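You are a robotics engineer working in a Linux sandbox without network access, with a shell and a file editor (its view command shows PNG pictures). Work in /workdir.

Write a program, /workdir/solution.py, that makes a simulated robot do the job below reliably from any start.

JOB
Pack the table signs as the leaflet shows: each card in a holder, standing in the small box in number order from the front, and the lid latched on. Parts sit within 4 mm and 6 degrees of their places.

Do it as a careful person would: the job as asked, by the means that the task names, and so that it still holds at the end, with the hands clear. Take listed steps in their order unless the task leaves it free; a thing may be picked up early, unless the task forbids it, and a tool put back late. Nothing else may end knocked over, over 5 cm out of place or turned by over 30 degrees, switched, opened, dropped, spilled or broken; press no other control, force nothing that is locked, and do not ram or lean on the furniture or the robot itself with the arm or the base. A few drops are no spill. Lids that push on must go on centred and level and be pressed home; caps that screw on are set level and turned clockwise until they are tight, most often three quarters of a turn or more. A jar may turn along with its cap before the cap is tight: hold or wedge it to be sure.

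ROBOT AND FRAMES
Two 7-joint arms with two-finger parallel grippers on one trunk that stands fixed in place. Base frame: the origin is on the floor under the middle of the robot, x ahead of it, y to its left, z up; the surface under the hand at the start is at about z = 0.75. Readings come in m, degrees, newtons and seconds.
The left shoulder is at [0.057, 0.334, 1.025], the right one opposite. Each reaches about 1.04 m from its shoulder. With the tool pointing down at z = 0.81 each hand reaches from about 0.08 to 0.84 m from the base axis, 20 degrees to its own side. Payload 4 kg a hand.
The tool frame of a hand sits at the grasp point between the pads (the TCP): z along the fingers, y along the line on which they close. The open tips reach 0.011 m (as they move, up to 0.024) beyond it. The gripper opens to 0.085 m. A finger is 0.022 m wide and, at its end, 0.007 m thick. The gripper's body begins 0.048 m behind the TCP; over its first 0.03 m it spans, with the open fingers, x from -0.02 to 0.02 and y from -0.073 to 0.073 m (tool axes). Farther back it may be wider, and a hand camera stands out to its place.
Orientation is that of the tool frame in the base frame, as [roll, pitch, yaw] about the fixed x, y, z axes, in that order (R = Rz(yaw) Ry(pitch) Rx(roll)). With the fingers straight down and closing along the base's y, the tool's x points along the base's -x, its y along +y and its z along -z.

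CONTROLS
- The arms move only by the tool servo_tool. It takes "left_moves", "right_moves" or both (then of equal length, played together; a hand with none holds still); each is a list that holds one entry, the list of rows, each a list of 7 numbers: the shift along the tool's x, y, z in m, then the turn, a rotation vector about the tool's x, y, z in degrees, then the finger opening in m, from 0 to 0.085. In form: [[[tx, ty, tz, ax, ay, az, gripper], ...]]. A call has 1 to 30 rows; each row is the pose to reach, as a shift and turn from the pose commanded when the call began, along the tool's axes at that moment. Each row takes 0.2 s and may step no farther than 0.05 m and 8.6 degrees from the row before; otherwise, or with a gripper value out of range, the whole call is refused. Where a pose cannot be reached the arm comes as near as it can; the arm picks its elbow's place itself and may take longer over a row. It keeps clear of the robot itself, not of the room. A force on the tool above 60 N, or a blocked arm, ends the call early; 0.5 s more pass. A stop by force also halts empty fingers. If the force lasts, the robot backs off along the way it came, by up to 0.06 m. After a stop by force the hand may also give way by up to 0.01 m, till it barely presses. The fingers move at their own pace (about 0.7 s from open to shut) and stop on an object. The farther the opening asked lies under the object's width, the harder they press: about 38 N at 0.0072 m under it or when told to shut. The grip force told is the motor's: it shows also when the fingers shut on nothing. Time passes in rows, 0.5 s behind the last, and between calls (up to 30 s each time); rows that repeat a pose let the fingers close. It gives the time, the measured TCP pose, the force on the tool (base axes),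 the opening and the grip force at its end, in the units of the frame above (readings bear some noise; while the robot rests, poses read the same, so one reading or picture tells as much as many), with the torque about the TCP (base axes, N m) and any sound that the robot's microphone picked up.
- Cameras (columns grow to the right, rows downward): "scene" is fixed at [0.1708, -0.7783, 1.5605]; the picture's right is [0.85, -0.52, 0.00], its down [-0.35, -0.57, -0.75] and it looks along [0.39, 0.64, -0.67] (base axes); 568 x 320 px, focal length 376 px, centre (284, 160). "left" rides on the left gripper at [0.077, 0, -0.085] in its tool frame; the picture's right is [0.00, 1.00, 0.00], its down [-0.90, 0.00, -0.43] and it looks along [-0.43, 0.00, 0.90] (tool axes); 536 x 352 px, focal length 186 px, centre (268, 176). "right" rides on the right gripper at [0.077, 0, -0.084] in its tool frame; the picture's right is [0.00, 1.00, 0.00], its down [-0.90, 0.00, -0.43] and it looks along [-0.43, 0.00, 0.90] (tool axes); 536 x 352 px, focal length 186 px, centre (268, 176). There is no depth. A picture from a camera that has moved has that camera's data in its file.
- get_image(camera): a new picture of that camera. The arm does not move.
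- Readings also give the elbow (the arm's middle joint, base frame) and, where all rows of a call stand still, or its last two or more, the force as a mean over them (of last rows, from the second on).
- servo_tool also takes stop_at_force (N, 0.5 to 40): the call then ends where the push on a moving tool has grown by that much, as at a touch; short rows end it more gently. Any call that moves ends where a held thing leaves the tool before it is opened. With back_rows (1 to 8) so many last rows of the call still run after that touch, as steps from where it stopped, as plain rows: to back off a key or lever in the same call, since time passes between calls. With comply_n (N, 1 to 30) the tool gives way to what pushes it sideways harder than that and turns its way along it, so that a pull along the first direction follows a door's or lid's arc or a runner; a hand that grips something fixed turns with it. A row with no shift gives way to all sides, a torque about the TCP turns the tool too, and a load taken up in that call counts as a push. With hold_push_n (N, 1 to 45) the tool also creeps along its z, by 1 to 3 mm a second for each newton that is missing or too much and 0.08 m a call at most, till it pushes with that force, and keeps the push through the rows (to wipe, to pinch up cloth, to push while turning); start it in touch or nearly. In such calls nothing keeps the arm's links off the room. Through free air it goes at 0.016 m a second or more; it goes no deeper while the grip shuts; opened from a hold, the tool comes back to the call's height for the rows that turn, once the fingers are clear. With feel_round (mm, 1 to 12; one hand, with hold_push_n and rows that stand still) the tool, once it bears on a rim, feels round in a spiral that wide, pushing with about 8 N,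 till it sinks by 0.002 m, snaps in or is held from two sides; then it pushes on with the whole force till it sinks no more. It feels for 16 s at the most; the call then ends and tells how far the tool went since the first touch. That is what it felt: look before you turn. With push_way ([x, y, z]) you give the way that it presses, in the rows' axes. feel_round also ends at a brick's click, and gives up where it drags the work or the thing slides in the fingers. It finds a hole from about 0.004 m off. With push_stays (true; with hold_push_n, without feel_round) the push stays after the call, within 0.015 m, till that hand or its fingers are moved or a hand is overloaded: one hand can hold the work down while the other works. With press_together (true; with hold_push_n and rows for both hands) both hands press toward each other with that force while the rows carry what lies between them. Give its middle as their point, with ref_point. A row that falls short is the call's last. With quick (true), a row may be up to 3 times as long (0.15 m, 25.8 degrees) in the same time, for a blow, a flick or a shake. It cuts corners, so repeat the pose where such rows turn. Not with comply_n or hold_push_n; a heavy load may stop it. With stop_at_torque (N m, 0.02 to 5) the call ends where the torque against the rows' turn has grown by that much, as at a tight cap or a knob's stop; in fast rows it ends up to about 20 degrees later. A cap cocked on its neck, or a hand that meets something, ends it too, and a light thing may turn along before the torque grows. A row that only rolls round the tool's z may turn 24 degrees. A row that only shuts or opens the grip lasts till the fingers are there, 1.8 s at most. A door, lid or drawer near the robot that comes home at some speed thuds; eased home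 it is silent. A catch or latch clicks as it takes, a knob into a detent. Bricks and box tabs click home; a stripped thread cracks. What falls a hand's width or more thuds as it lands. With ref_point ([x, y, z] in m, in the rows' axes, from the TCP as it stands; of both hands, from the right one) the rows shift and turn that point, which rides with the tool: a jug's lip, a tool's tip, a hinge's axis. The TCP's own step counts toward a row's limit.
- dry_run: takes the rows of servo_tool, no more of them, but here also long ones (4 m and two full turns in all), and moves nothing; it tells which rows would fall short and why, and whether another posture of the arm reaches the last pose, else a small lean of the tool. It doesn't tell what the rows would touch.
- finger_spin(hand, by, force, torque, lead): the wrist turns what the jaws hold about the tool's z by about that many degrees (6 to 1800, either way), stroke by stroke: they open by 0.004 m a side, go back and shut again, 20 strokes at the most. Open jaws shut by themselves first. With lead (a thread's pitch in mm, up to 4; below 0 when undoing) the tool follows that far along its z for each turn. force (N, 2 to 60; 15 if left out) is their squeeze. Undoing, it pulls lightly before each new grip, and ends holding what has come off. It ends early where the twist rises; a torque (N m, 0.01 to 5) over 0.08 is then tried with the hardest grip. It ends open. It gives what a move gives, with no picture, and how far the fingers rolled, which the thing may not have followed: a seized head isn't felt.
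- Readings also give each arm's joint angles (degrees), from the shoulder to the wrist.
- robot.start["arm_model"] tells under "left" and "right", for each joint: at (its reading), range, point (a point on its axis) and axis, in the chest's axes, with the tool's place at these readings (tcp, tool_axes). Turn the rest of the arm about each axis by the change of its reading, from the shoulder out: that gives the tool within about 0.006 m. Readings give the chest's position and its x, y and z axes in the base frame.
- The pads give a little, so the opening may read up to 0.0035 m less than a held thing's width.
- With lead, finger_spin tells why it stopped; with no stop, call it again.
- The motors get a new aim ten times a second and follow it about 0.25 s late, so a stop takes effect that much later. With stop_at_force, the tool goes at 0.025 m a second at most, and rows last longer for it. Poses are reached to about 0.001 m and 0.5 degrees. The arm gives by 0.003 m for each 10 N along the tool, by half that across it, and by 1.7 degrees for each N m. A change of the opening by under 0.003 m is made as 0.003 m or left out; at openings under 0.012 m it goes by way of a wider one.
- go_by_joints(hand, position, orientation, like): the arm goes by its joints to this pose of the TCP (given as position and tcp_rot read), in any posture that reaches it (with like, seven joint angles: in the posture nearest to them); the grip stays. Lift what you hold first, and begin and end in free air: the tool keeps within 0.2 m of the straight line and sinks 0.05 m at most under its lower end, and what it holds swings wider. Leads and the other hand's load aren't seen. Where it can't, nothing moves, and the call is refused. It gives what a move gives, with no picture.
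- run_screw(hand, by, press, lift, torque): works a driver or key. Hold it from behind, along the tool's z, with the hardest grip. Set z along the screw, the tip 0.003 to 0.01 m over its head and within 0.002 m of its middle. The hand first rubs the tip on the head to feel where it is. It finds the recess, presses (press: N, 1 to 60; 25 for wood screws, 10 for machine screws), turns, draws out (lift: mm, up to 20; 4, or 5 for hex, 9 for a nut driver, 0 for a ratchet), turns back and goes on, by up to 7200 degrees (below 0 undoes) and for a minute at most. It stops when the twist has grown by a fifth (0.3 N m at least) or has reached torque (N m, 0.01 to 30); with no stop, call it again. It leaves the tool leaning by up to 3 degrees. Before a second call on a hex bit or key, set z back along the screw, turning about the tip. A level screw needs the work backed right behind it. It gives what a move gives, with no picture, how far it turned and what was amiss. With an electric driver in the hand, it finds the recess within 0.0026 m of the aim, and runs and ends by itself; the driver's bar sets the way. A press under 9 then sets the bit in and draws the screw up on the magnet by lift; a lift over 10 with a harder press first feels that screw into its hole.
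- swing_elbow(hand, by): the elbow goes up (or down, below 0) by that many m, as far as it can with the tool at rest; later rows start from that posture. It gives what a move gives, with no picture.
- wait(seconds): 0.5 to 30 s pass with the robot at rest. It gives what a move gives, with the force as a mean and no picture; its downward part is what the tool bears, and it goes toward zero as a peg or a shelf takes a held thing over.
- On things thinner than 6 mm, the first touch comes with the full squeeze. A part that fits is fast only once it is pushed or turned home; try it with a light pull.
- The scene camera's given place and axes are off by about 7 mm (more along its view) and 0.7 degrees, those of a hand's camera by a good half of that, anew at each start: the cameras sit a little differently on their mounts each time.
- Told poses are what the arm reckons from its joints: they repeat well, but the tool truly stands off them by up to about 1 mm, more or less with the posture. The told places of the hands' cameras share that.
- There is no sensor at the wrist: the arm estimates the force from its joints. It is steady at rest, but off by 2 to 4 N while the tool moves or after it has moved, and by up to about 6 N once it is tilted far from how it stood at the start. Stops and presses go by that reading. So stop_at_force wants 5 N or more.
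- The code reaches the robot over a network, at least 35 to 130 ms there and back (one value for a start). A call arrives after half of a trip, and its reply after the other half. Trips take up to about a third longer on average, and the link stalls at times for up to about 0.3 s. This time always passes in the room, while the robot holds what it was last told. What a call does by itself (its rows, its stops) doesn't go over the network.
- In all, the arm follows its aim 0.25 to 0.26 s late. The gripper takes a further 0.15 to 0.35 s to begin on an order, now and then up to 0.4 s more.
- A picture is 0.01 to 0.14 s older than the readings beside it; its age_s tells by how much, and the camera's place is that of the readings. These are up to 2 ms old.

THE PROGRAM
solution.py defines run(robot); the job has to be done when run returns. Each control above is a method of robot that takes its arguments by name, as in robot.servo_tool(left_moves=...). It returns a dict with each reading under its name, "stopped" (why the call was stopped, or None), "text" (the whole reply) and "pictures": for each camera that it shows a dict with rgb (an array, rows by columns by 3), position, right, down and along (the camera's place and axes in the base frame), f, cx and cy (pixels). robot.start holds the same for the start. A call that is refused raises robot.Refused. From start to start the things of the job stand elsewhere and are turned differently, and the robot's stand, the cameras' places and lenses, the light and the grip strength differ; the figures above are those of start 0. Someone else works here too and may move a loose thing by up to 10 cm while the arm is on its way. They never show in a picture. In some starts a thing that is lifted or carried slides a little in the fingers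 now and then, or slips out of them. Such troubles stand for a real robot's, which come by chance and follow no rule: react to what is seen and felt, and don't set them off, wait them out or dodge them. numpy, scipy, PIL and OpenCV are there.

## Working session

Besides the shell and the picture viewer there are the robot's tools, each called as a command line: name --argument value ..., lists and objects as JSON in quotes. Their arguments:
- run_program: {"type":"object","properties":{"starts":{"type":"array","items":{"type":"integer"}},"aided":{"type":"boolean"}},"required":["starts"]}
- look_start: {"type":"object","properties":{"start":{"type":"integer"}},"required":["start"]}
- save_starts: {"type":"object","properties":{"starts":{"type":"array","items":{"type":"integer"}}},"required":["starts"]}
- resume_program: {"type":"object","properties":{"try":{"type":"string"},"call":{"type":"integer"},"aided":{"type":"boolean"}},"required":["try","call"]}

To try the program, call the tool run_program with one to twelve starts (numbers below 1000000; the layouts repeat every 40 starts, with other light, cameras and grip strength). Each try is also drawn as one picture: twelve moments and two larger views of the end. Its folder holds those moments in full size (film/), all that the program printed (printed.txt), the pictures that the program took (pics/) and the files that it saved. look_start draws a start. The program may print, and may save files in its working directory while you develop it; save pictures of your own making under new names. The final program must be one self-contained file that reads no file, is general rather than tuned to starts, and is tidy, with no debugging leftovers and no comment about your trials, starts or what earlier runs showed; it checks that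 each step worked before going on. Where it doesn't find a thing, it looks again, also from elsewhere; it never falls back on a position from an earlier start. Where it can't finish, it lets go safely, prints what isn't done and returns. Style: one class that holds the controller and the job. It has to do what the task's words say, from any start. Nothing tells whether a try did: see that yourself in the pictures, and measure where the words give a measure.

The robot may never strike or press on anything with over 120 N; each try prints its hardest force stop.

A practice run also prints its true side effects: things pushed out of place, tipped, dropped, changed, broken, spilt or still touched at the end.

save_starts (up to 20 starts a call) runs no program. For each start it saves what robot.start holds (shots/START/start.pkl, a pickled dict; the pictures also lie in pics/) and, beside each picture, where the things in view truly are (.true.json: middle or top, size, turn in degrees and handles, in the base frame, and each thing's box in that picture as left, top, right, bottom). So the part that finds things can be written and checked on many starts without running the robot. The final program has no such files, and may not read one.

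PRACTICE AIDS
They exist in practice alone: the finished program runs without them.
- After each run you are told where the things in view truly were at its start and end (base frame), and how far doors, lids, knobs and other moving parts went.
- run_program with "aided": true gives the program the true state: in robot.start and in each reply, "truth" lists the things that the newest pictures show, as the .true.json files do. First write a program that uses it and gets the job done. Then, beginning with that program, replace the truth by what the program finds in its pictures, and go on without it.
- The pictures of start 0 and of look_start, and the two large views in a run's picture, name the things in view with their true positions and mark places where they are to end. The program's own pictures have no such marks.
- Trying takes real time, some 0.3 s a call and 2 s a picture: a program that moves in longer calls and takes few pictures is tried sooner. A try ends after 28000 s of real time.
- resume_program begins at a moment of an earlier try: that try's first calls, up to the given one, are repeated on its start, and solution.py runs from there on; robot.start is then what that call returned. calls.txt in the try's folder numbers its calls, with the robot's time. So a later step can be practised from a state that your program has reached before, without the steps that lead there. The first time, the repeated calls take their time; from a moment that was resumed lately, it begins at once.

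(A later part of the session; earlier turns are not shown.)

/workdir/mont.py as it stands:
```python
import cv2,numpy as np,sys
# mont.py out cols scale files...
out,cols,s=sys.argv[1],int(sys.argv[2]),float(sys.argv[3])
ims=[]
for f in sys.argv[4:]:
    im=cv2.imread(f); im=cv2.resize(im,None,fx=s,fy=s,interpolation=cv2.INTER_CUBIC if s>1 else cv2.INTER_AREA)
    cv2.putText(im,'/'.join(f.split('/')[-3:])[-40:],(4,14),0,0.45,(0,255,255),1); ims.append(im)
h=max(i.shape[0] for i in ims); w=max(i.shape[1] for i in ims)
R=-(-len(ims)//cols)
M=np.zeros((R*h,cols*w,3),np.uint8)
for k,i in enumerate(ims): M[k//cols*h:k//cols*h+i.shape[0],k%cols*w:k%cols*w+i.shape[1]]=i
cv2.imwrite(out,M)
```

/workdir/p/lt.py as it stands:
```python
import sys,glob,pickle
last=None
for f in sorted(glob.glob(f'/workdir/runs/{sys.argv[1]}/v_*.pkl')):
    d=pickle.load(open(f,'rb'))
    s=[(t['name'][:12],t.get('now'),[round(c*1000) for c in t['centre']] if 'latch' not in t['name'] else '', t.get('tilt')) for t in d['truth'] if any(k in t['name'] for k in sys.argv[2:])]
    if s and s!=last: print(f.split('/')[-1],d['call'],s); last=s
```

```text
truly, at the start (base frame, m): small clear box middle [0.638, -0.224, 0.797], turned -98.0 degrees; lid with the black handle middle [0.594, -0.502, 0.769], turned 91.0 degrees; acrylic sign holder middle [0.493, 0.04, 0.781], turned -86.0 degrees; red table card middle [0.682, 0.215, 0.791], turned -5.0 degrees; acrylic sign holder middle [0.595, 0.003, 0.781], turned -93.0 degrees; yellow table card middle [0.677, 0.155, 0.791], turned -5.0 degrees; acrylic sign holder middle [0.678, -0.001, 0.781], turned -85.0 degrees; green table card middle [0.684, 0.245, 0.791], turned -5.0 degrees; acrylic sign holder middle [0.831, 0.019, 0.781], turned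 -61.0 degrees; blue table card middle [0.679, 0.182, 0.791], turned -5.0 degrees; right latch of the small box middle [0.621, -0.336, 0.81], turned to 158.0 degrees (shut 0.0, open 158.0); brown kit box left side middle [0.517, 0.613, 0.751], turned to 0.0 degrees (shut 90.0, open 0.0); left latch of the small box middle [0.654, -0.112, 0.81], turned to 158.0 degrees (shut 0.0, open 158.0); brown kit box left back ear middle [0.517, 0.736, 0.751], turned to 0.0 degrees (shut 90.0, open 0.0); brown kit box left front ear middle [0.517, 0.491, 0.751], turned to -0.0 degrees (shut 90.0, open 0.0); brown kit box middle [0.64, 0.613, 0.751], turned 0.0 degrees
truly, at the end (base frame, m): small clear box middle [0.638, -0.224, 0.797], turned -98.0 degrees; lid with the black handle middle [0.594, -0.502, 0.769], turned 91.0 degrees; acrylic sign holder middle [0.617, -0.22, 0.785], turned -98.0 degrees; acrylic sign holder middle [0.698, -0.233, 0.785], turned -99.0 degrees; yellow table card middle [0.617, -0.221, 0.793], turned 82.0 degrees; acrylic sign holder middle [0.577, -0.215, 0.785], turned -98.0 degrees; green table card middle [0.659, -0.226, 0.793], turned 82.0 degrees; acrylic sign holder middle [0.658, -0.227, 0.785], turned -98.0 degrees; blue table card middle [0.698, -0.234, 0.793], turned -99.0 degrees; brown kit box left front ear middle [0.517, 0.491, 0.751], turned to -0.0 degrees (shut 90.0, open 0.0); brown kit box left side middle [0.517, 0.613, 0.751], turned to 0.0 degrees (shut 90.0, open 0.0); right latch of the small box middle [0.621, -0.336, 0.81], turned to 157.8 degrees (shut 0.0, open 158.0); marker pack middle [0.565, 0.335, 0.759], turned -3.0 degrees; brown kit box front wall middle [0.64, 0.49, 0.751], turned to -0.0 degrees (shut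 90.0, open 0.0); brown kit box inner wall middle [0.64, 0.431, 0.751], turned to -0.0 degrees (shut 90.0, open 0.0); brown kit box middle [0.64, 0.613, 0.751], turned 0.0 degrees
truly, parts that move: right latch of the small box turns from 0 (shut) to 158 (open) degrees: 158 at the start, 157.8 to 158 on the way, 157.8 at the end; brown kit box left side turns from 90 (shut) to 0 (open) degrees: 0 at the start, 0 to 0 on the way, 0 at the end; left latch of the small box turns from 0 (shut) to 158 (open) degrees: 158 at the start, 157.8 to 158 on the way, 157.8 at the end; brown kit box left back ear turns from 90 (shut) to 0 (open) degrees: 0 at the start, 0 to 0 on the way, 0 at the end; brown kit box left front ear turns from 90 (shut) to 0 (open) degrees: -0 at the start, -0 to -0 on the way, -0 at the end; brown kit box inner wall turns from 90 (shut) to 0 (open) degrees: -0 at the start, -0 to -0 on the way, -0 at the end; brown kit box wall top turns from 90 (shut) to 0 (open) degrees: -0 at the start, -0 to -0 on the way, -0 at the end; brown kit box front wall turns from 90 (shut) to 0 (open) degrees: -0 at the start, -0 to -0 on the way, -0 at the end
OP red [-20.0, 444.0, 127.0] call 110 picture 29 [([-20.0, 442.0, 41.0], 2, -4)]
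Trouble: dropped.
  (call 110, picture 29)
  askew 0.33 [-18, 418, 51] 131 true [([-20, 442, 41], 2)] call 123 picture 35
  thud release call 158
DROP yellow [-49.0, 211.0, 126.0] call 161 picture 45 [([-52.0, 172.0, 1.0], 90, -15)]
Trouble: dropped.
  (call 161, picture 45)
  edge 450.0 lane [610.1  16.1] right [465.1  16.1] 90
  flat right [610.3 -46. ] 75 call 176 picture 52
  flat right [613.  11.] 75 call 186 picture 53
  flat left [611.   10.6] 89 call 197 picture 54
  flat left [476.7  15.7] 89 call 206 picture 55
  flat left [465.   16.6] 89 call 215 picture 56
  thud release call 249
DROP green [-40.0, 285.0, 130.0] call 252 picture 64 [([-43.0, 246.0, 1.0], 90, -12)]
Trouble: dropped.
  (call 252, picture 64)
  edge 450.0 lane [610.1  16. ] right [465.1  16. ] 90
  flat left [631.   26.5] 78 call 270 picture 71
  flat left [473.9  16.6] 78 call 279 picture 72
  flat left [465.1  16.2] 78 call 289 picture 73
DROP blue [-17.0, 410.0, 49.0] call 325 picture 81 [([-24.0, 447.0, 21.0], 90, -4)]
Trouble: dropped.
  (call 325, picture 81)
  askew 0.81 [-24, 447, 21] 89 true [([-23, 447, 21], 90)] call 338 picture 87
  edge 450.0 lane [610.3  16. ] left [465.3  16. ] -90
  flat left [676.9 229.6] 86 call 348 picture 88
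Trouble: the blue card is not where it was seen.
  (call 357, picture 89)
  askew 0.69 [-42, 174, 21] 91 true [([-41, 174, 21], 90)] call 370 picture 95
  edge 450.0 lane [610.2  15.9] left [465.3  15.9] -90
Trouble: the blue card is not where it was seen.
  (call 380, picture 96)
  askew 0.80 [-47, 222, 21] 90 true [([-47, 222, 21], 90)] call 394 picture 102
  edge 451.0 lane [610.6  15.7] left [465.6  15.7] -90
  flat left [624.7  57.6] -91 call 404 picture 103
Trouble: something is in the way of the left hand.
  (call 407, picture 103)
  askew 0.80 [-54, 276, 15] 113 true [([-54, 275, 16], 115)] call 421 picture 109
  edge 450.0 lane [610.3  16.3] left [465.3  16.3] -90
  flat right [626.7  26.7] -92 call 432 picture 110
Trouble: something is in the way of the left hand.
  (call 436, picture 110)
  askew 0.78 [-47, 247, 12] 107 true [([-47, 247, 12], 109)] call 450 picture 116
  edge 450.0 lane [610.   16.1] left [465.   16.1] -90
  flat left [628.5  64.5] -92 call 460 picture 117
  flat left [479.6  21.8] -85 call 470 picture 118
  flat left [467.3  17.6] -85 call 480 picture 119
The signs are packed and the lid is latched.
t 1010.8 calls 515 pictures 125

start 14: the program ran to its end; ended at 764 s after 427 calls; force stops 0; side effects: sign card is still touched; picture: runs/061_start14/film.png
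truly, at the start (base frame, m): small clear box middle [0.681, -0.114, 0.797], turned -87.0 degrees; lid with the black handle middle [0.662, -0.43, 0.769], turned -95.0 degrees; acrylic sign holder middle [0.543, 0.151, 0.781], turned -89.0 degrees; red table card middle [0.677, 0.314, 0.791], turned -3.0 degrees; acrylic sign holder middle [0.636, 0.097, 0.781], turned -92.0 degrees; yellow table card middle [0.674, 0.254, 0.791], turned -3.0 degrees; acrylic sign holder middle [0.705, 0.134, 0.781], turned -94.0 degrees; green table card middle [0.678, 0.344, 0.791], turned -3.0 degrees; acrylic sign holder middle [0.885, 0.09, 0.781], turned -64.0 degrees; blue table card middle [0.675, 0.28, 0.791], turned -3.0 degrees; card rack middle [0.676, 0.297, 0.76], turned -3.0 degrees; left latch of the small box middle [0.675, -0.001, 0.81], turned to 158.0 degrees (shut 0.0, open 158.0); marker pack middle [0.615, 0.435, 0.759], turned -3.0 degrees; right latch of the small box middle [0.687, -0.228, 0.81], turned to 158.0 degrees (shut 0.0, open 158.0)
truly, at the end (base frame, m): small clear box middle [0.681, -0.114, 0.797], turned -87.0 degrees; lid with the black handle middle [0.662, -0.43, 0.769], turned -95.0 degrees; acrylic sign holder middle [0.66, -0.115, 0.785], turned -87.0 degrees; red table card middle [0.619, -0.117, 0.793], turned 93.0 degrees; acrylic sign holder middle [0.742, -0.111, 0.785], turned -87.0 degrees; yellow table card middle [0.66, -0.115, 0.793], turned 93.0 degrees; acrylic sign holder middle [0.619, -0.118, 0.785], turned -87.0 degrees; green table card middle [0.701, -0.112, 0.793], turned 93.0 degrees; acrylic sign holder middle [0.701, -0.112, 0.785], turned -87.0 degrees; blue table card middle [0.616, 0.101, 0.949], turned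 52.0 degrees; left latch of the small box middle [0.675, -0.001, 0.81], turned to 157.8 degrees (shut 0.0, open 158.0); marker pack middle [0.615, 0.435, 0.759], turned -3.0 degrees; card rack middle [0.675, 0.304, 0.76], turned -3.0 degrees; right latch of the small box middle [0.687, -0.228, 0.81], turned to 157.8 degrees (shut 0.0, open 158.0); brown kit box inner wall middle [0.69, 0.531, 0.751], turned to -0.0 degrees (shut 90.0, open 0.0); brown kit box front wall middle [0.69, 0.59, 0.751], turned to -0.0 degrees (shut 90.0, open 0.0)
truly, parts that move: left latch of the small box turns from 0 (shut) to 158 (open) degrees: 158 at the start, 157.8 to 158 on the way, 157.8 at the end; right latch of the small box turns from 0 (shut) to 158 (open) degrees: 158 at the start, 157.8 to 158 on the way, 157.8 at the end; brown kit box left front ear turns from 90 (shut) to 0 (open) degrees: -0 at the start, -0 to -0 on the way, -0 at the end; brown kit box inner wall turns from 90 (shut) to 0 (open) degrees: -0 at the start, -0 to -0 on the way, -0 at the end; brown kit box left side turns from 90 (shut) to 0 (open) degrees: 0 at the start, 0 to 0 on the way, 0 at the end; brown kit box wall top turns from 90 (shut) to 0 (open) degrees: -0 at the start, -0 to -0 on the way, -0 at the end; brown kit box front wall turns from 90 (shut) to 0 (open) degrees: -0 at the start, -0 to -0 on the way, -0 at the end
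.0, 1.0], 90, -8)]
Trouble: dropped.
  (call 289, picture 73)
  edge 499.0 lane [659.4 124.8] right [514.7 124.8] 85
  flat left [646.2 201.9] 82 call 305 picture 80
  flat left [534.4 133.2] 81 call 315 picture 81
  flat left [517.  125.6] 81 call 324 picture 82
DROP blue [-24.0, 292.0, 131.0] call 361 picture 90 [([-30.0, 254.0, 1.0], 90, -10)]
Trouble: dropped.
  (call 361, picture 90)
  edge 499.0 lane [659.2 125. ] right [514.4 124.9] 85
  flat left [637.3 136.2] 80 call 377 picture 97
  flat left [523.  126.8] 80 call 386 picture 98
  flat left [517.2 125.1] 80 call 396 picture 99
  MISS hand_over right [ 17.1 -11.8   0.3   0.8   1.   35.8] [600.   51.3 940.6  -0.    1.3  90. ] [  23.   75. -104.   34.  -88. -110.  175.] call 410
Trouble: the right arm fell short.
  (call 410, picture 100)
  MISS home right [17.7  7.3 92.4  0.   0.   0.5] [ 572.9   56.9 1040.     0.3    0.4   54.2] [  23.   74. -100.   33.  -91. -109.  176.] call 412
Trouble: the right arm fell short.
  (call 412, picture 100)
  MISS home right [17.   6.  85.7  0.   0.   0.5] [ 573.7   55.7 1040.     0.3    0.4   53.7] [  24.   74. -102.   33.  -89. -111.  175.] call 414
Trouble: the right arm fell short.
  (call 414, picture 100)
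  MISS home right [16.5  5.6 79.7  0.   0.   0. ] [ 574.    55.3 1040.     0.3    0.4   53.2] [  24.   73. -102.   32.  -89. -111.  176.] call 416
Trouble: the right arm fell short.
  (call 416, picture 100)
  MISS home right [15.2  5.8 73.6  0.1  0.4  0.5] [ 574.3   55.  1040.     0.3    0.4   53.2] [  24.   73. -102.   32.  -89. -111.  175.] call 418
Trouble: the right arm fell short.
  (call 418, picture 100)
  MISS home right [12.5  3.7 67.9  0.  -0.  -0. ] [ 576.4   55.4 1040.     0.4    0.    52.7] [  24.   72. -102.   31.  -90. -112.  176.] call 420
Trouble: the right arm fell short.
  (call 420, picture 100)
  MISS home right [11.6  4.2 62.8  0.   0.   0.5] [ 576.2   55.7 1040.     0.4   -0.    52.7] [  24.   72. -102.   31.  -90. -112.  176.] call 422
Trouble: the right arm fell short.
Not done: the blue card is not in its holder, nor is what comes after that.
  MISS home right [10.5  4.4 56.3 -0.   0.1  0.5] [ 576.5   55.4 1040.     0.4   -0.    52.2] [  24.   71. -102.   30.  -90. -112.  175.] call 424
Trouble: the right arm fell short.
  MISS home right [ 8.9  3.1 51.3 -0.   0.2  0.1] [ 577.5   54.9 1040.     0.4   -0.1   51.7] [  24.   71. -105.   30.  -88. -113.  175.] call 426
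Trouble: the right arm fell short.
t 764.2 calls 426 pictures 100

start 15: the program ran to its end; ended at 703 s after 381 calls; force stops 0; side effects: none; picture: runs/061_start15/film.png
truly, at the start (base frame, m): small clear box middle [0.643, -0.09, 0.797], turned -95.0 degrees; lid with the black handle middle [0.627, -0.37, 0.769], turned -77.0 degrees; acrylic sign holder middle [0.512, 0.156, 0.781], turned -77.0 degrees; red table card middle [0.563, 0.342, 0.791], turned -4.0 degrees; acrylic sign holder middle [0.598, 0.163, 0.781], turned -92.0 degrees; yellow table card middle [0.559, 0.282, 0.791], turned -4.0 degrees; acrylic sign holder middle [0.679, 0.163, 0.781], turned -95.0 degrees; green table card middle [0.565, 0.372, 0.791], turned -4.0 degrees; acrylic sign holder middle [0.83, 0.089, 0.781], turned -105.0 degrees; blue table card middle [0.56, 0.308, 0.791], turned -4.0 degrees; right latch of the small box middle [0.634, -0.203, 0.81], turned to 158.0 degrees (shut 0.0, open 158.0); left latch of the small box middle [0.652, 0.023, 0.81], turned to 158.0 degrees (shut 0.0, open 158.0); card rack middle [0.561, 0.325, 0.76], turned -4.0 degrees
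truly, at the end (base frame, m): small clear box middle [0.643, -0.09, 0.797], turned -95.0 degrees; lid with the black handle middle [0.627, -0.37, 0.769], turned -77.0 degrees; red table card middle [0.581, -0.086, 0.793], turned -95.0 degrees; acrylic sign holder middle [0.703, -0.096, 0.785], turned -95.0 degrees; yellow table card middle [0.622, -0.088, 0.793], turned -95.0 degrees; green table card middle [0.662, -0.091, 0.793], turned 85.0 degrees; blue table card middle [0.703, -0.096, 0.793], turned -95.0 degrees; card rack middle [0.563, 0.34, 0.76], turned -4.0 degrees; brown kit box inner wall middle [0.64, 0.531, 0.751], turned to -0.0 degrees (shut 90.0, open 0.0); brown kit box front wall middle [0.64, 0.59, 0.751], turned to -0.0 degrees (shut 90.0, open 0.0); brown kit box left side middle [0.517, 0.713, 0.751], turned to 0.0 degrees (shut 90.0, open 0.0); brown kit box middle [0.64, 0.713, 0.751], turned 0.0 degrees; right latch of the small box middle [0.634, -0.203, 0.81], turned to 157.8 degrees (shut 0.0, open 158.0); brown kit box right front ear middle [0.763, 0.591, 0.751], turned to -0.0 degrees (shut 90.0, open 0.0); brown kit box left back ear middle [0.517, 0.836, 0.751], turned to 0.0 degrees (shut 90.0, open 0.0)
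truly, parts that move: right latch of the small box turns from 0 (shut) to 158 (open) degrees: 158 at the start, 157.8 to 158 on the way, 157.8 at the end; left latch of the small box turns from 0 (shut) to 158 (open) degrees: 158 at the start, 157.8 to 158 on the way, 157.8 at the end; brown kit box left front ear turns from 90 (shut) to 0 (open) degrees: -0 at the start, -0 to -0 on the way, -0 at the end; brown kit box inner wall turns from 90 (shut) to 0 (open) degrees: -0 at the start, -0 to -0 on the way, -0 at the end; brown kit box wall top turns from 90 (shut) to 0 (open) degrees: -0 at the start, -0 to -0 on the way, -0 at the end; brown kit box front wall turns from 90 (shut) to 0 (open) degrees: -0 at the start, -0 to -0 on the way, -0 at the end; brown kit box left side turns from 90 (shut) to 0 (open) degrees: 0 at the start, 0 to 0 on the way, 0 at the end; brown kit box right front ear turns from 90 (shut) to 0 (open) degrees: -0 at the start, -0 to -0 on the way, -0 at the end
  thud release call 107
DROP red [-113.0, 426.0, 125.0] call 110 picture 29 [([-113.0, 429.0, 41.0], 5, -4)]
Trouble: dropped.
  (call 110, picture 29)
  askew 0.30 [-115, 421, 42] 20 true [([-114, 428, 41], 5)] call 123 picture 35
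  thud release call 158
DROP yellow [-39.0, 213.0, 124.0] call 161 picture 45 [([-27.0, 250.0, 1.0], 90, -15)]
Trouble: dropped.
  (call 161, picture 45)
  edge 450.0 lane [609.6 149.7] left [464.8 119.7] -85
  flat left [634.6 162.5] -105 call 177 picture 52
  flat left [631.1 162.9] -86 call 187 picture 53
  flat left [485.8 122. ] -86 call 196 picture 54
  flat left [518.8  73.2] -86 call 205 picture 55
  flat left [471.  115.5] -85 call 214 picture 56
  flat left [465.2 117.7] -85 call 223 picture 57
  thud release call 255
DROP green [-61.0, 287.0, 126.0] call 258 picture 65 [([-64.0, 248.0, 1.0], 90, -12)]
Trouble: dropped.
  (call 258, picture 65)
  edge 451.0 lane [610.6 149.9] right [465.8 149.9] 90
  flat left [597.3 162.7] 78 call 274 picture 72
  flat left [476.5 149.5] 78 call 283 picture 73
  flat left [468.4 148.5] 78 call 292 picture 74
DROP blue [-114.0, 409.0, 48.0] call 330 picture 82 [([-114.0, 407.0, 41.0], 0, -4)]
Trouble: dropped.
  (call 330, picture 82)
  askew 0.56 [-114, 408, 41] 2 true [([-113, 407, 41], 0)] call 343 picture 88
The signs are packed and the lid is latched.
t 702.8 calls 380 pictures 96

start 16: the program ran to its end; ended at 1131 s after 540 calls; force stops 0; side effects: none; picture: runs/061_start16/film.png
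truly, at the start (base frame, m): small clear box middle [0.682, -0.271, 0.797], turned -93.0 degrees; lid with the black handle middle [0.68, -0.542, 0.769], turned -178.0 degrees; acrylic sign holder middle [0.541, 0.022, 0.781], turned -92.0 degrees; red table card middle [0.697, 0.173, 0.791], turned -20.0 degrees; acrylic sign holder middle [0.627, -0.025, 0.781], turned 74.0 degrees; yellow table card middle [0.676, 0.117, 0.791], turned -20.0 degrees; acrylic sign holder middle [0.716, -0.043, 0.781], turned -100.0 degrees; green table card middle [0.707, 0.201, 0.791], turned -20.0 degrees; acrylic sign holder middle [0.892, -0.026, 0.781], turned -106.0 degrees; blue table card middle [0.685, 0.142, 0.791], turned -20.0 degrees; left latch of the small box middle [0.689, -0.157, 0.81], turned to 158.0 degrees (shut 0.0, open 158.0); card rack middle [0.691, 0.157, 0.76], turned -20.0 degrees; marker pack middle [0.615, 0.285, 0.759], turned -3.0 degrees; right latch of the small box middle [0.676, -0.384, 0.81], turned to 158.0 degrees (shut 0.0, open 158.0)
truly, at the end (base frame, m): small clear box middle [0.682, -0.273, 0.797], turned -92.0 degrees; lid with the black handle middle [0.68, -0.542, 0.769], turned -178.0 degrees; acrylic sign holder middle [0.661, -0.271, 0.785], turned -91.0 degrees; red table card middle [0.621, -0.271, 0.793], turned -92.0 degrees; acrylic sign holder middle [0.742, -0.274, 0.785], turned 88.0 degrees; yellow table card middle [0.661, -0.271, 0.793], turned 89.0 degrees; acrylic sign holder middle [0.621, -0.27, 0.785], turned -92.0 degrees; green table card middle [0.702, -0.272, 0.793], turned -92.0 degrees; acrylic sign holder middle [0.702, -0.272, 0.785], turned -92.0 degrees; blue table card middle [0.742, -0.274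, 0.793], turned -92.0 degrees; brown kit box left front ear middle [0.567, 0.441, 0.751], turned to -0.0 degrees (shut 90.0, open 0.0); brown kit box left side middle [0.567, 0.563, 0.751], turned to 0.0 degrees (shut 90.0, open 0.0); right latch of the small box middle [0.678, -0.387, 0.81], turned to 157.5 degrees (shut 0.0, open 158.0); brown kit box left back ear middle [0.567, 0.686, 0.751], turned to 0.0 degrees (shut 90.0, open 0.0); brown kit box front wall middle [0.69, 0.44, 0.751], turned to -0.0 degrees (shut 90.0, open 0.0); brown kit box middle [0.69, 0.563, 0.751], turned 0.0 degrees
truly, parts that move: left latch of the small box turns from 0 (shut) to 158 (open) degrees: 158 at the start, 157.5 to 158 on the way, 157.5 at the end; right latch of the small box turns from 0 (shut) to 158 (open) degrees: 158 at the start, 157.5 to 158 on the way, 157.5 at the end; brown kit box left front ear turns from 90 (shut) to 0 (open) degrees: -0 at the start, -0 to -0 on the way, -0 at the end; brown kit box left side turns from 90 (shut) to 0 (open) degrees: 0 at the start, 0 to 0 on the way, 0 at the end; brown kit box inner wall turns from 90 (shut) to 0 (open) degrees: -0 at the start, -0 to -0 on the way, -0 at the end; brown kit box wall top turns from 90 (shut) to 0 (open) degrees: -0 at the start, -0 to -0 on the way, -0 at the end; brown kit box front wall turns from 90 (shut) to 0 (open) degrees: -0 at the start, -0 to -0 on the way, -0 at the end; brown kit box left back ear turns from 90 (shut) to 0 (open) degrees: 0 at the start, 0 to 0 on the way, 0 at the end
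 462.9  44.3] [-35.1  -0.4 -21.2] left [661.7 239.1 840.1 -35.1  -0.4 -21.3] call 158 picture 45
Trouble: the left hand did not get a proper grip.
  (call 166, picture 46)
  askew 0.41 [6, 463, 49] 33 true [([6, 464, 48], 28)] call 180 picture 52
  rescue [  5.7 460.9  45.9] [-33.3  -0.9 -21.5] left [660.8 235.9 842.1 -33.3  -1.  -21.8] call 180 picture 52
Trouble: the left hand did not get a proper grip.
  (call 188, picture 53)
  askew 0.48 [5, 459, 47] 32 true [([5, 460, 48], 28)] call 202 picture 59
  rescue [  4.6 457.3  43.6] [-31.5  -0.7 -22.4] left [656.3 223.5 826.4 -32.5 -23.  -15.4] call 202 picture 59
Trouble: the left hand did not get a proper grip.
  (call 210, picture 60)
  askew 0.42 [5, 453, 49] 33 true [([4, 453, 48], 29)] call 224 picture 66
  rescue [  4.5 450.5  45.4] [-33.4  -0.8 -21.7] left [625.2 204.9 797.7 -29.8 -42.8  -1.8] call 224 picture 66
DROP red [0.0, 444.0, 145.0] call 236 picture 68 [([-17.0, 430.0, 47.0], 32, -16)]
Trouble: dropped.
  (call 236, picture 68)
  askew 0.31 [-18, 432, 48] 36 true [([-18, 431, 47], 32)] call 252 picture 74
  rescue [-17.6 434.   44.9] [ 35.7  -0.1 -15.5] left [600.9 180.  797.   40.1 -42.8 -32.6] call 252 picture 74
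  thud release call 301
DROP yellow [-57.0, 248.0, 131.0] call 304 picture 84 [([-66.0, 210.0, 1.0], 90, -15)]
Trouble: dropped.
  (call 304, picture 84)
  edge 500.0 lane [660.3 -33.2] right [515.3 -33.3] 85
  flat right [622.  -62.4] 75 call 319 picture 91
  flat left [520.2 -34. ] 75 call 330 picture 92
  flat left [517.4 -33.6] 75 call 339 picture 93
  thud release call 373
DROP green [-17.0, 380.0, 130.0] call 376 picture 101 [([-12.0, 381.0, 35.0], 2, -16)]
Trouble: dropped.
  (call 376, picture 101)
  askew 0.42 [-12, 380, 36] 4 true [([-12, 381, 35], 2)] call 389 picture 107
  rescue [-12.1 379.4  31.5] [ -3.5   0.2 -16.2] left [627.5 123.9 820.6  -3.6 -24.8 -15.5] call 389 picture 107
  thud release call 434
DROP blue [-35.0, 322.0, 129.0] call 437 picture 117 [([-25.0, 355.0, 1.0], 90, -17)]
Trouble: dropped.
  (call 437, picture 117)
  edge 500.0 lane [660.5 -33.5] left [515.4 -33.5] -90
  flat left [667.1  83.3] -107 call 455 picture 124
  flat left [662.9 -24.3] -107 call 464 picture 125
  flat right [664.9 -23.3] -92 call 474 picture 126
  flat right [626.  -95.7] -92 call 483 picture 127
  flat right [523.  -38.6] -91 call 493 picture 128
  flat left [518.6 -32.8] -91 call 503 picture 129
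The signs are packed and the lid is latched.
t 1131.4 calls 540 pictures 135

start 17: the program ran to its end; ended at 841 s after 429 calls; force stops 0; side effects: none; picture: runs/061_start17/film.png
truly, at the start (base frame, m): small clear box middle [0.573, -0.167, 0.797], turned -75.0 degrees; lid with the black handle middle [0.595, -0.46, 0.769], turned -84.0 degrees; acrylic sign holder middle [0.477, 0.143, 0.781], turned -84.0 degrees; red table card middle [0.686, 0.276, 0.791], turned -10.0 degrees; acrylic sign holder middle [0.541, 0.088, 0.781], turned -90.0 degrees; yellow table card middle [0.676, 0.217, 0.791], turned -10.0 degrees; acrylic sign holder middle [0.611, 0.076, 0.781], turned -91.0 degrees; green table card middle [0.691, 0.305, 0.791], turned -10.0 degrees; acrylic sign holder middle [0.694, 0.073, 0.781], turned -109.0 degrees; blue table card middle [0.68, 0.243, 0.791], turned -10.0 degrees; brown kit box left front ear middle [0.467, 0.541, 0.751], turned to -0.0 degrees (shut 90.0, open 0.0); left latch of the small box middle [0.543, -0.057, 0.81], turned to 158.0 degrees (shut 0.0, open 158.0); brown kit box left side middle [0.467, 0.663, 0.751], turned to 0.0 degrees (shut 90.0, open 0.0); right latch of the small box middle [0.602, -0.276, 0.81], turned to 158.0 degrees (shut 0.0, open 158.0); brown kit box left back ear middle [0.467, 0.786, 0.751], turned to 0.0 degrees (shut 90.0, open 0.0); marker pack middle [0.515, 0.385, 0.759], turned -3.0 degrees
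truly, at the end (base frame, m): small clear box middle [0.573, -0.167, 0.797], turned -75.0 degrees; lid with the black handle middle [0.595, -0.46, 0.769], turned -84.0 degrees; acrylic sign holder middle [0.553, -0.172, 0.785], turned -75.0 degrees; red table card middle [0.513, -0.184, 0.793], turned -75.0 degrees; acrylic sign holder middle [0.631, -0.151, 0.785], turned -75.0 degrees; yellow table card middle [0.553, -0.172, 0.793], turned -75.0 degrees; acrylic sign holder middle [0.513, -0.183, 0.785], turned -75.0 degrees; green table card middle [0.593, -0.162, 0.793], turned -75.0 degrees; acrylic sign holder middle [0.593, -0.162, 0.785], turned -75.0 degrees; blue table card middle [0.631, -0.15, 0.793], turned -75.0 degrees; brown kit box inner wall middle [0.59, 0.481, 0.751], turned to -0.0 degrees (shut 90.0, open 0.0); brown kit box front wall middle [0.59, 0.54, 0.751], turned to -0.0 degrees (shut 90.0, open 0.0); right latch of the small box middle [0.602, -0.277, 0.81], turned to 157.8 degrees (shut 0.0, open 158.0); red timer middle [0.665, 0.385, 0.759], turned -95.0 degrees; brown kit box right front ear middle [0.713, 0.541, 0.751], turned to -0.0 degrees (shut 90.0, open 0.0); brown kit box right side middle [0.713, 0.663, 0.751], turned to 0.0 degrees (shut 90.0, open 0.0)
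truly, parts that move: brown kit box left front ear turns from 90 (shut) to 0 (open) degrees: -0 at the start, -0 to -0 on the way, -0 at the end; left latch of the small box turns from 0 (shut) to 158 (open) degrees: 158 at the start, 157.8 to 158 on the way, 157.8 at the end; brown kit box left side turns from 90 (shut) to 0 (open) degrees: 0 at the start, 0 to 0 on the way, 0 at the end; right latch of the small box turns from 0 (shut) to 158 (open) degrees: 158 at the start, 157.8 to 158 on the way, 157.8 at the end; brown kit box left back ear turns from 90 (shut) to 0 (open) degrees: 0 at the start, 0 to 0 on the way, 0 at the end; brown kit box inner wall turns from 90 (shut) to 0 (open) degrees: -0 at the start, -0 to -0 on the way, -0 at the end; brown kit box wall top turns from 90 (shut) to 0 (open) degrees: -0 at the start, -0 to -0 on the way, -0 at the end; brown kit box front wall turns from 90 (shut) to 0 (open) degrees: -0 at the start, -0 to -0 on the way, -0 at the end
  thud release call 106
DROP red [177.0, 346.0, 124.0] call 109 picture 29 [([181.0, 344.0, 51.0], 8, -11)]
Trouble: dropped.
  (call 109, picture 29)
  askew 0.62 [181, 344, 51] 9 true [([182, 343, 51], 8)] call 122 picture 35
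  rescue [180.3 344.   47.1] [ -1.4   8.5 -10.6] left [611.5 222.1 860.5  -1.4   8.5 -10.5] call 122 picture 35
  thud release call 154
DROP yellow [55.0, 208.0, 114.0] call 157 picture 44 [([75.0, 241.0, 1.0], 90, -15)]
Trouble: dropped.
  (call 157, picture 44)
  edge 400.0 lane [560.3  73.4] left [415.2  73.4] -90
  flat left [583.1  86.5] -105 call 173 picture 51
  flat left [579.8  82.4] -91 call 183 picture 52
  flat left [428.5  73.9] -91 call 192 picture 53
  flat left [417.9  73.6] -92 call 202 picture 54
  thud release call 234
DROP green [132.0, 298.0, 123.0] call 237 picture 62 [([150.0, 323.0, 14.0], 68, -11)]
Trouble: dropped.
  (call 237, picture 62)
  askew 0.83 [151, 323, 14] 70 true [([150, 323, 14], 68)] call 250 picture 68
  edge 401.0 lane [560.5  73.1] left [415.5  73.1] -90
  flat left [633.4 123.6] -100 call 260 picture 69
Trouble: something is in the way of the left hand.
  (call 262, picture 69)
  askew 0.84 [132, 262, 13] 72 true [([132, 262, 12], 70)] call 276 picture 75
  edge 400.0 lane [560.4  57.3] left [415.3  57.4] -90
  flat left [632.2  63.8] -95 call 286 picture 76
  flat left [588.   -2.8] -92 call 295 picture 77
  flat left [438.7  53. ] -91 call 305 picture 78
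  flat left [420.2  54.8] -91 call 315 picture 79
  flat left [415.5  55.7] -91 call 325 picture 80
Trouble: the blue card is not where it was seen.
  (call 363, picture 87)
  askew 0.48 [169, 265, 42] 7 true [([169, 265, 41], 6)] call 377 picture 93
DROP blue [171.0, 269.0, 82.0] call 390 picture 96 [([170.0, 268.0, 41.0], 1, -5)]
Trouble: dropped.
  (call 390, picture 96)
  askew 0.56 [170, 268, 42] 2 true [([170, 267, 41], 1)] call 403 picture 102
The signs are packed and the lid is latched.
t 840.9 calls 429 pictures 109

start 18: the program ran to its end; ended at 923 s after 492 calls; force stops 0; side effects: none; picture: runs/061_start18/film.png
truly, at the start (base frame, m): small clear box middle [0.609, -0.097, 0.797], turned -105.0 degrees; lid with the black handle middle [0.619, -0.389, 0.769], turned 112.0 degrees; acrylic sign holder middle [0.516, 0.153, 0.781], turned -76.0 degrees; red table card middle [0.754, 0.319, 0.791], turned -11.0 degrees; acrylic sign holder middle [0.601, 0.153, 0.781], turned -86.0 degrees; yellow table card middle [0.743, 0.26, 0.791], turned -11.0 degrees; acrylic sign holder middle [0.677, 0.129, 0.781], turned -95.0 degrees; green table card middle [0.759, 0.349, 0.791], turned -11.0 degrees; acrylic sign holder middle [0.808, 0.084, 0.781], turned -70.0 degrees; blue table card middle [0.748, 0.286, 0.791], turned -11.0 degrees; right latch of the small box middle [0.58, -0.207, 0.81], turned to 158.0 degrees (shut 0.0, open 158.0); marker pack middle [0.565, 0.435, 0.759], turned -3.0 degrees; left latch of the small box middle [0.639, 0.012, 0.81], turned to 158.0 degrees (shut 0.0, open 158.0); card rack middle [0.751, 0.303, 0.76], turned -11.0 degrees; red timer middle [0.715, 0.435, 0.759], turned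 -95.0 degrees; brown kit box inner wall middle [0.64, 0.531, 0.751], turned to -0.0 degrees (shut 90.0, open 0.0)
truly, at the end (base frame, m): small clear box middle [0.609, -0.097, 0.797], turned -105.0 degrees; lid with the black handle middle [0.619, -0.389, 0.769], turned 112.0 degrees; red table card middle [0.55, -0.082, 0.793], turned 75.0 degrees; acrylic sign holder middle [0.668, -0.113, 0.785], turned -105.0 degrees; yellow table card middle [0.59, -0.091, 0.793], turned -105.0 degrees; acrylic sign holder middle [0.55, -0.081, 0.785], turned -105.0 degrees; green table card middle [0.628, -0.103, 0.793], turned 75.0 degrees; acrylic sign holder middle [0.628, -0.102, 0.785], turned -105.0 degrees; blue table card middle [0.668, -0.113, 0.793], turned -105.0 degrees; marker pack middle [0.565, 0.435, 0.759], turned -3.0 degrees; right latch of the small box middle [0.58, -0.207, 0.81], turned to 157.8 degrees (shut 0.0, open 158.0)
truly, parts that move: right latch of the small box turns from 0 (shut) to 158 (open) degrees: 158 at the start, 157.8 to 158 on the way, 157.8 at the end; left latch of the small box turns from 0 (shut) to 158 (open) degrees: 158 at the start, 157.8 to 158 on the way, 157.8 at the end; brown kit box inner wall turns from 90 (shut) to 0 (open) degrees: -0 at the start, -0 to -0 on the way, -0 at the end; brown kit box left front ear turns from 90 (shut) to 0 (open) degrees: -0 at the start, -0 to -0 on the way, -0 at the end; brown kit box wall top turns from 90 (shut) to 0 (open) degrees: -0 at the start, -0 to -0 on the way, -0 at the end; brown kit box front wall turns from 90 (shut) to 0 (open) degrees: -0 at the start, -0 to -0 on the way, -0 at the end; brown kit box left side turns from 90 (shut) to 0 (open) degrees: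 0 at the start, 0 to 0 on the way, 0 at the end; brown kit box right front ear turns from 90 (shut) to 0 (open) degrees: -0 at the start, -0 to -0 on the way, -0 at the end
  (call 94, picture 25)
  thud release call 138
DROP red [-7.0, 341.0, 124.0] call 141 picture 39 [([-4.0, 303.0, 1.0], 90, -12)]
Trouble: dropped.
  (call 141, picture 39)
  edge 450.0 lane [610.4 131.6] right [465.3 131.6] 80
  flat left [683.1 198.4] 78 call 157 picture 46
  flat left [489.  135.6] 77 call 167 picture 47
  flat left [467.6 133. ] 77 call 177 picture 48
Trouble: the right hand did not get a proper grip.
  (call 185, picture 48)
  edge 450.0 lane [609.9 130.6] right [464.6 130.6] 80
  flat left [539.4 114.6] 77 call 202 picture 55
  flat left [471.4 128.7] 77 call 212 picture 56
  flat left [467.2 129.9] 77 call 222 picture 57
  thud release call 257
DROP yellow [-56.0, 208.0, 123.0] call 260 picture 65 [([-58.0, 246.0, 0.0], 90, -15)]
Trouble: dropped.
  (call 260, picture 65)
  edge 451.0 lane [610.6 143.6] left [465.4 143.6] -90
  flat left [616.7 157.6] -105 call 276 picture 72
  flat left [620.4 156.2] -92 call 286 picture 73
  flat left [484.  142.7] -92 call 295 picture 74
  flat left [466.6 142.7] -92 call 304 picture 75
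  thud release call 336
DROP green [-7.0, 358.0, 127.0] call 339 picture 83 [([-3.0, 318.0, 2.0], 90, -13)]
Trouble: dropped.
  (call 339, picture 83)
  edge 450.0 lane [610.2 143.5] right [465.1 143.5] 80
  flat left [689.4 212.5] 77 call 355 picture 90
  flat left [482.6 146.3] 77 call 365 picture 91
  flat left [467.6 144.2] 77 call 374 picture 92
  thud release call 409
DROP blue [-11.0, 311.0, 129.0] call 412 picture 100 [([-9.0, 344.0, 13.0], 70, -13)]
Trouble: dropped.
  (call 412, picture 100)
  askew 0.90 [-10, 345, 13] 70 true [([-9, 344, 13], 70)] call 425 picture 106
  edge 450.0 lane [609.9 143.3] left [464.7 143.3] -90
  flat left [692.  174.4] -92 call 435 picture 107
  flat left [487.1 144.3] -92 call 444 picture 108
  flat left [468.6 143.3] -92 call 454 picture 109
The signs are packed and the lid is latched.
t 922.6 calls 490 pictures 115
```

```bash
cd /workdir; sed -n 200,211p runs/061_start9/joints.txt; sed -n 398,409p runs/061_start14/joints.txt; for s in 8 13 15 16 17 18; do grep -h -A3 " grasp " runs/061_start$s/joints.txt | grep -B1 -A1 " home " | head -8 | sed "s/^/$s: /"; done | head -40; python p/lt.py 061_start13 rack | tail -8; python mont.py v/a.png 3 1.0 runs/061_start13/v_088*.png runs/061_start13/v_089*.png runs/061_start13/v_096*.png runs/061_start13/v_103*.png runs/061_start13/v_110*.png runs/061_start13/v_117*.png
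```

```text
200 take_flat_card [-47  92 -66 133 -51 -15  67] [-37  13  -9 100  -7  62  62]
201 approach [-42 103 -70 133 -45 -26  64] [-37  13  -9 100  -7  62  62]
202 take_flat_card [-43 103 -70 133 -44 -26  65] [-37  13  -9 100  -7  62  62]
203 take_flat_card [-40  94 -75 133 -52 -24  62] [-37  13  -9 100  -7  62  62]
204 grasp [-40  94 -75 133 -52 -24  62] [-37  13  -9 100  -7  62  62]
205 home [ -44   68 -107  126 -115  -30   87] [-37  13  -9 100  -7  62  62]
206 home [-48   3 -65 113 -90 -17  85] [-37  13  -9 100  -7  62  62]
207 measure_card [   8   53  -66   72 -132  -82  125] [-37  13  -9 100  -7  62  62]
208 measure_card [   8   53  -66   72 -132  -82  125] [-39  45 -41 117 -60  35 138]
209 measure_card
210 park [   9   53  -66   72 -132  -82  125] [-36  13  -8 100  -8  62  62]
211 insert_card [  36   77 -108   43  -86 -111  175] [-36  13  -8 100  -8  62  62]
398 take_flat_card [-16  13  16 100 -14  64  68] [-24  97 -75 118 -42 -25  50]
399 approach [-16  13  16 100 -14  64  68] [-19 100 -76 113 -40 -26  50]
400 take_flat_card [-16  13  16 100 -14  64  68] [-20 101 -76 114 -39 -26  50]
401 take_flat_card [-16  13  16 100 -14  64  68] [-19  94 -79 115 -46 -27  48]
402 grasp [-16  13  16 100 -14  64  68] [-19  94 -79 115 -46 -27  48]
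403 home [-16  13  16 100 -14  64  68] [ -22   63  -93  109 -102  -24   73]
404 home [-16  13  16 100 -14  64  68] [-49   3 -66 113 -90 -17  85]
405 measure_card [-16  13  16 100 -14  64  68] [  26   65  -61   35 -127  -96  139]
406 measure_card [-26  45 -11  98 -61  62 135] [  26   65  -62   35 -127  -96  138]
407 measure_card
408 park [-17  13  16 100 -14  64  68] [  26   65  -62   35 -127  -96  138]
409 hand_over [-17  13  16 100 -14  64  68] [  23   75 -104   34  -88 -110  175]
8: 312 grasp [ -3  53  -2 127 -84  59  90] [-74  23 -62  99  15  63  40]
8: 313 home [ -2  17  -1 121 -64  72  45] [-74  23 -62  99  15  63  40]
8: 314 home [-12   8   3  84   0  88  15] [-74  23 -62  99  15  63  40]
8: 315 measure_card [ 26  35 -13  79   8  67 -25] [-74  23 -62  99  15  63  40]
8: --
8: 370 grasp [-47  14 -23  99  -3  62  57] [  19   56  -20  134 -145   55  111]
8: 371 home [-47  14 -23  99  -3  62  57] [ -10   22  -56  126 -112   20   57]
8: 372 measure_card [-47  14 -23  99  -3  62  57] [ 34  39  -8  71   5  70 -27]
13: 221 grasp [-13  13  20 101 -15  64  69] [-32  76 -59 122 -64   4  69]
13: 222 home [-13  13  20 101 -15  64  69] [-32  29 -53 116 -57  42  28]
13: 223 home [-13  13  20 101 -15  64  69] [-15   8  -1  84   0  88  14]
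13: 224 measure_card [-14  13  20 101 -15  64  69] [ 26  45 -11  59   8  76 -21]
13: --
13: 295 grasp [-29  12   0 100  -9  63  63] [-34  87 -68 132 -23 -22  26]
13: 296 home [-29  12   0 100  -9  63  63] [-43  39 -80 125 -48  13  12]
13: 297 measure_card [-29  12   0 100  -9  63  63] [ 21  47 -22  59  17  77 -26]
15: 228 grasp [-47  67 -46 125 -48  22  62] [-58  16 -37  99   2  62  52]
15: 229 home [-54  27 -53 118 -49  56  32] [-58  16 -37  99   2  62  52]
15: 230 home [-14   8   0  84   0  88  14] [-58  16 -37  99   2  62  52]
15: 231 measure_card [ 15  38  -9  73   6  69 -10] [-58  16 -37  99   2  62  52]
15: --
15: 299 grasp [-31  13  -2 100  -9  62  63] [ -9  80 -64 122  -8 -30  -3]
15: 300 home [-31  13  -2 100  -9  62  63] [-15  40 -73 116 -32  -2 -13]
15: 301 home [-31  13  -2 100  -9  62  63] [-15   8   0  84   0  88  14]
16: 270 release [ 33  56  54  86  90 -95 -50] [-34  70 -81  81  32  57  58]
16: 271 home [  34   47   58   78   94 -100  -64] [-34  70 -81  81  32  57  58]
16: --
16: --
16: 345 grasp [  3  14  41 101 -21  66  75] [-38  79 -62 126   0 -10   2]
16: 346 home [  3  14  41 101 -21  66  75] [-49  46 -83 119 -16  16 -15]
16: 347 home [  3  14  41 101 -21  66  75] [-14   8   0  84   0  88  14]
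16: 348 measure_card [  3  14  41 101 -21  66  75] [ 21  42 -10  67   7  72 -17]
17: 207 grasp [-37  63 -38 128 -64  27  78] [-61  17 -41  99   4  62  50]
17: 208 home [-42  21 -42 121 -54  62  38] [-61  17 -41  99   4  62  50]
17: 209 home [-17   8  -3  84   0  88  14] [-61  17 -41  99   4  62  50]
17: 210 measure_card [ 24  37 -11  76   7  68 -20] [-61  17 -41  99   4  62  50]
17: --
17: 331 grasp [-36  65 -42 130 -72  22  84] [-78  28 -72  98  22  66  32]
17: 332 home [-41  21 -45 123 -57  58  38] [-78  28 -72  98  22  66  32]
17: 333 home [-15   8   0  84   0  88  14] [-78  28 -72  98  22  66  32]
v_003_survey.pkl 8 [('card rack', None, [680, 198, 760], 0)]
v_029_measure_card.pkl 110 [('card rack', None, [680, 203, 760], 0)]
v_038_measure_card.pkl 135 [('card rack', None, [680, 200, 760], 0)]
v_089_see_flat.pkl 357 [('card rack', None, [619, -12, 760], 0)]
v_110_see_flat.pkl 432 [('card rack', None, [621, -56, 760], 0)]
v_118_see_flat.pkl 470 [('card rack', None, [620, -61, 760], 0)]
```

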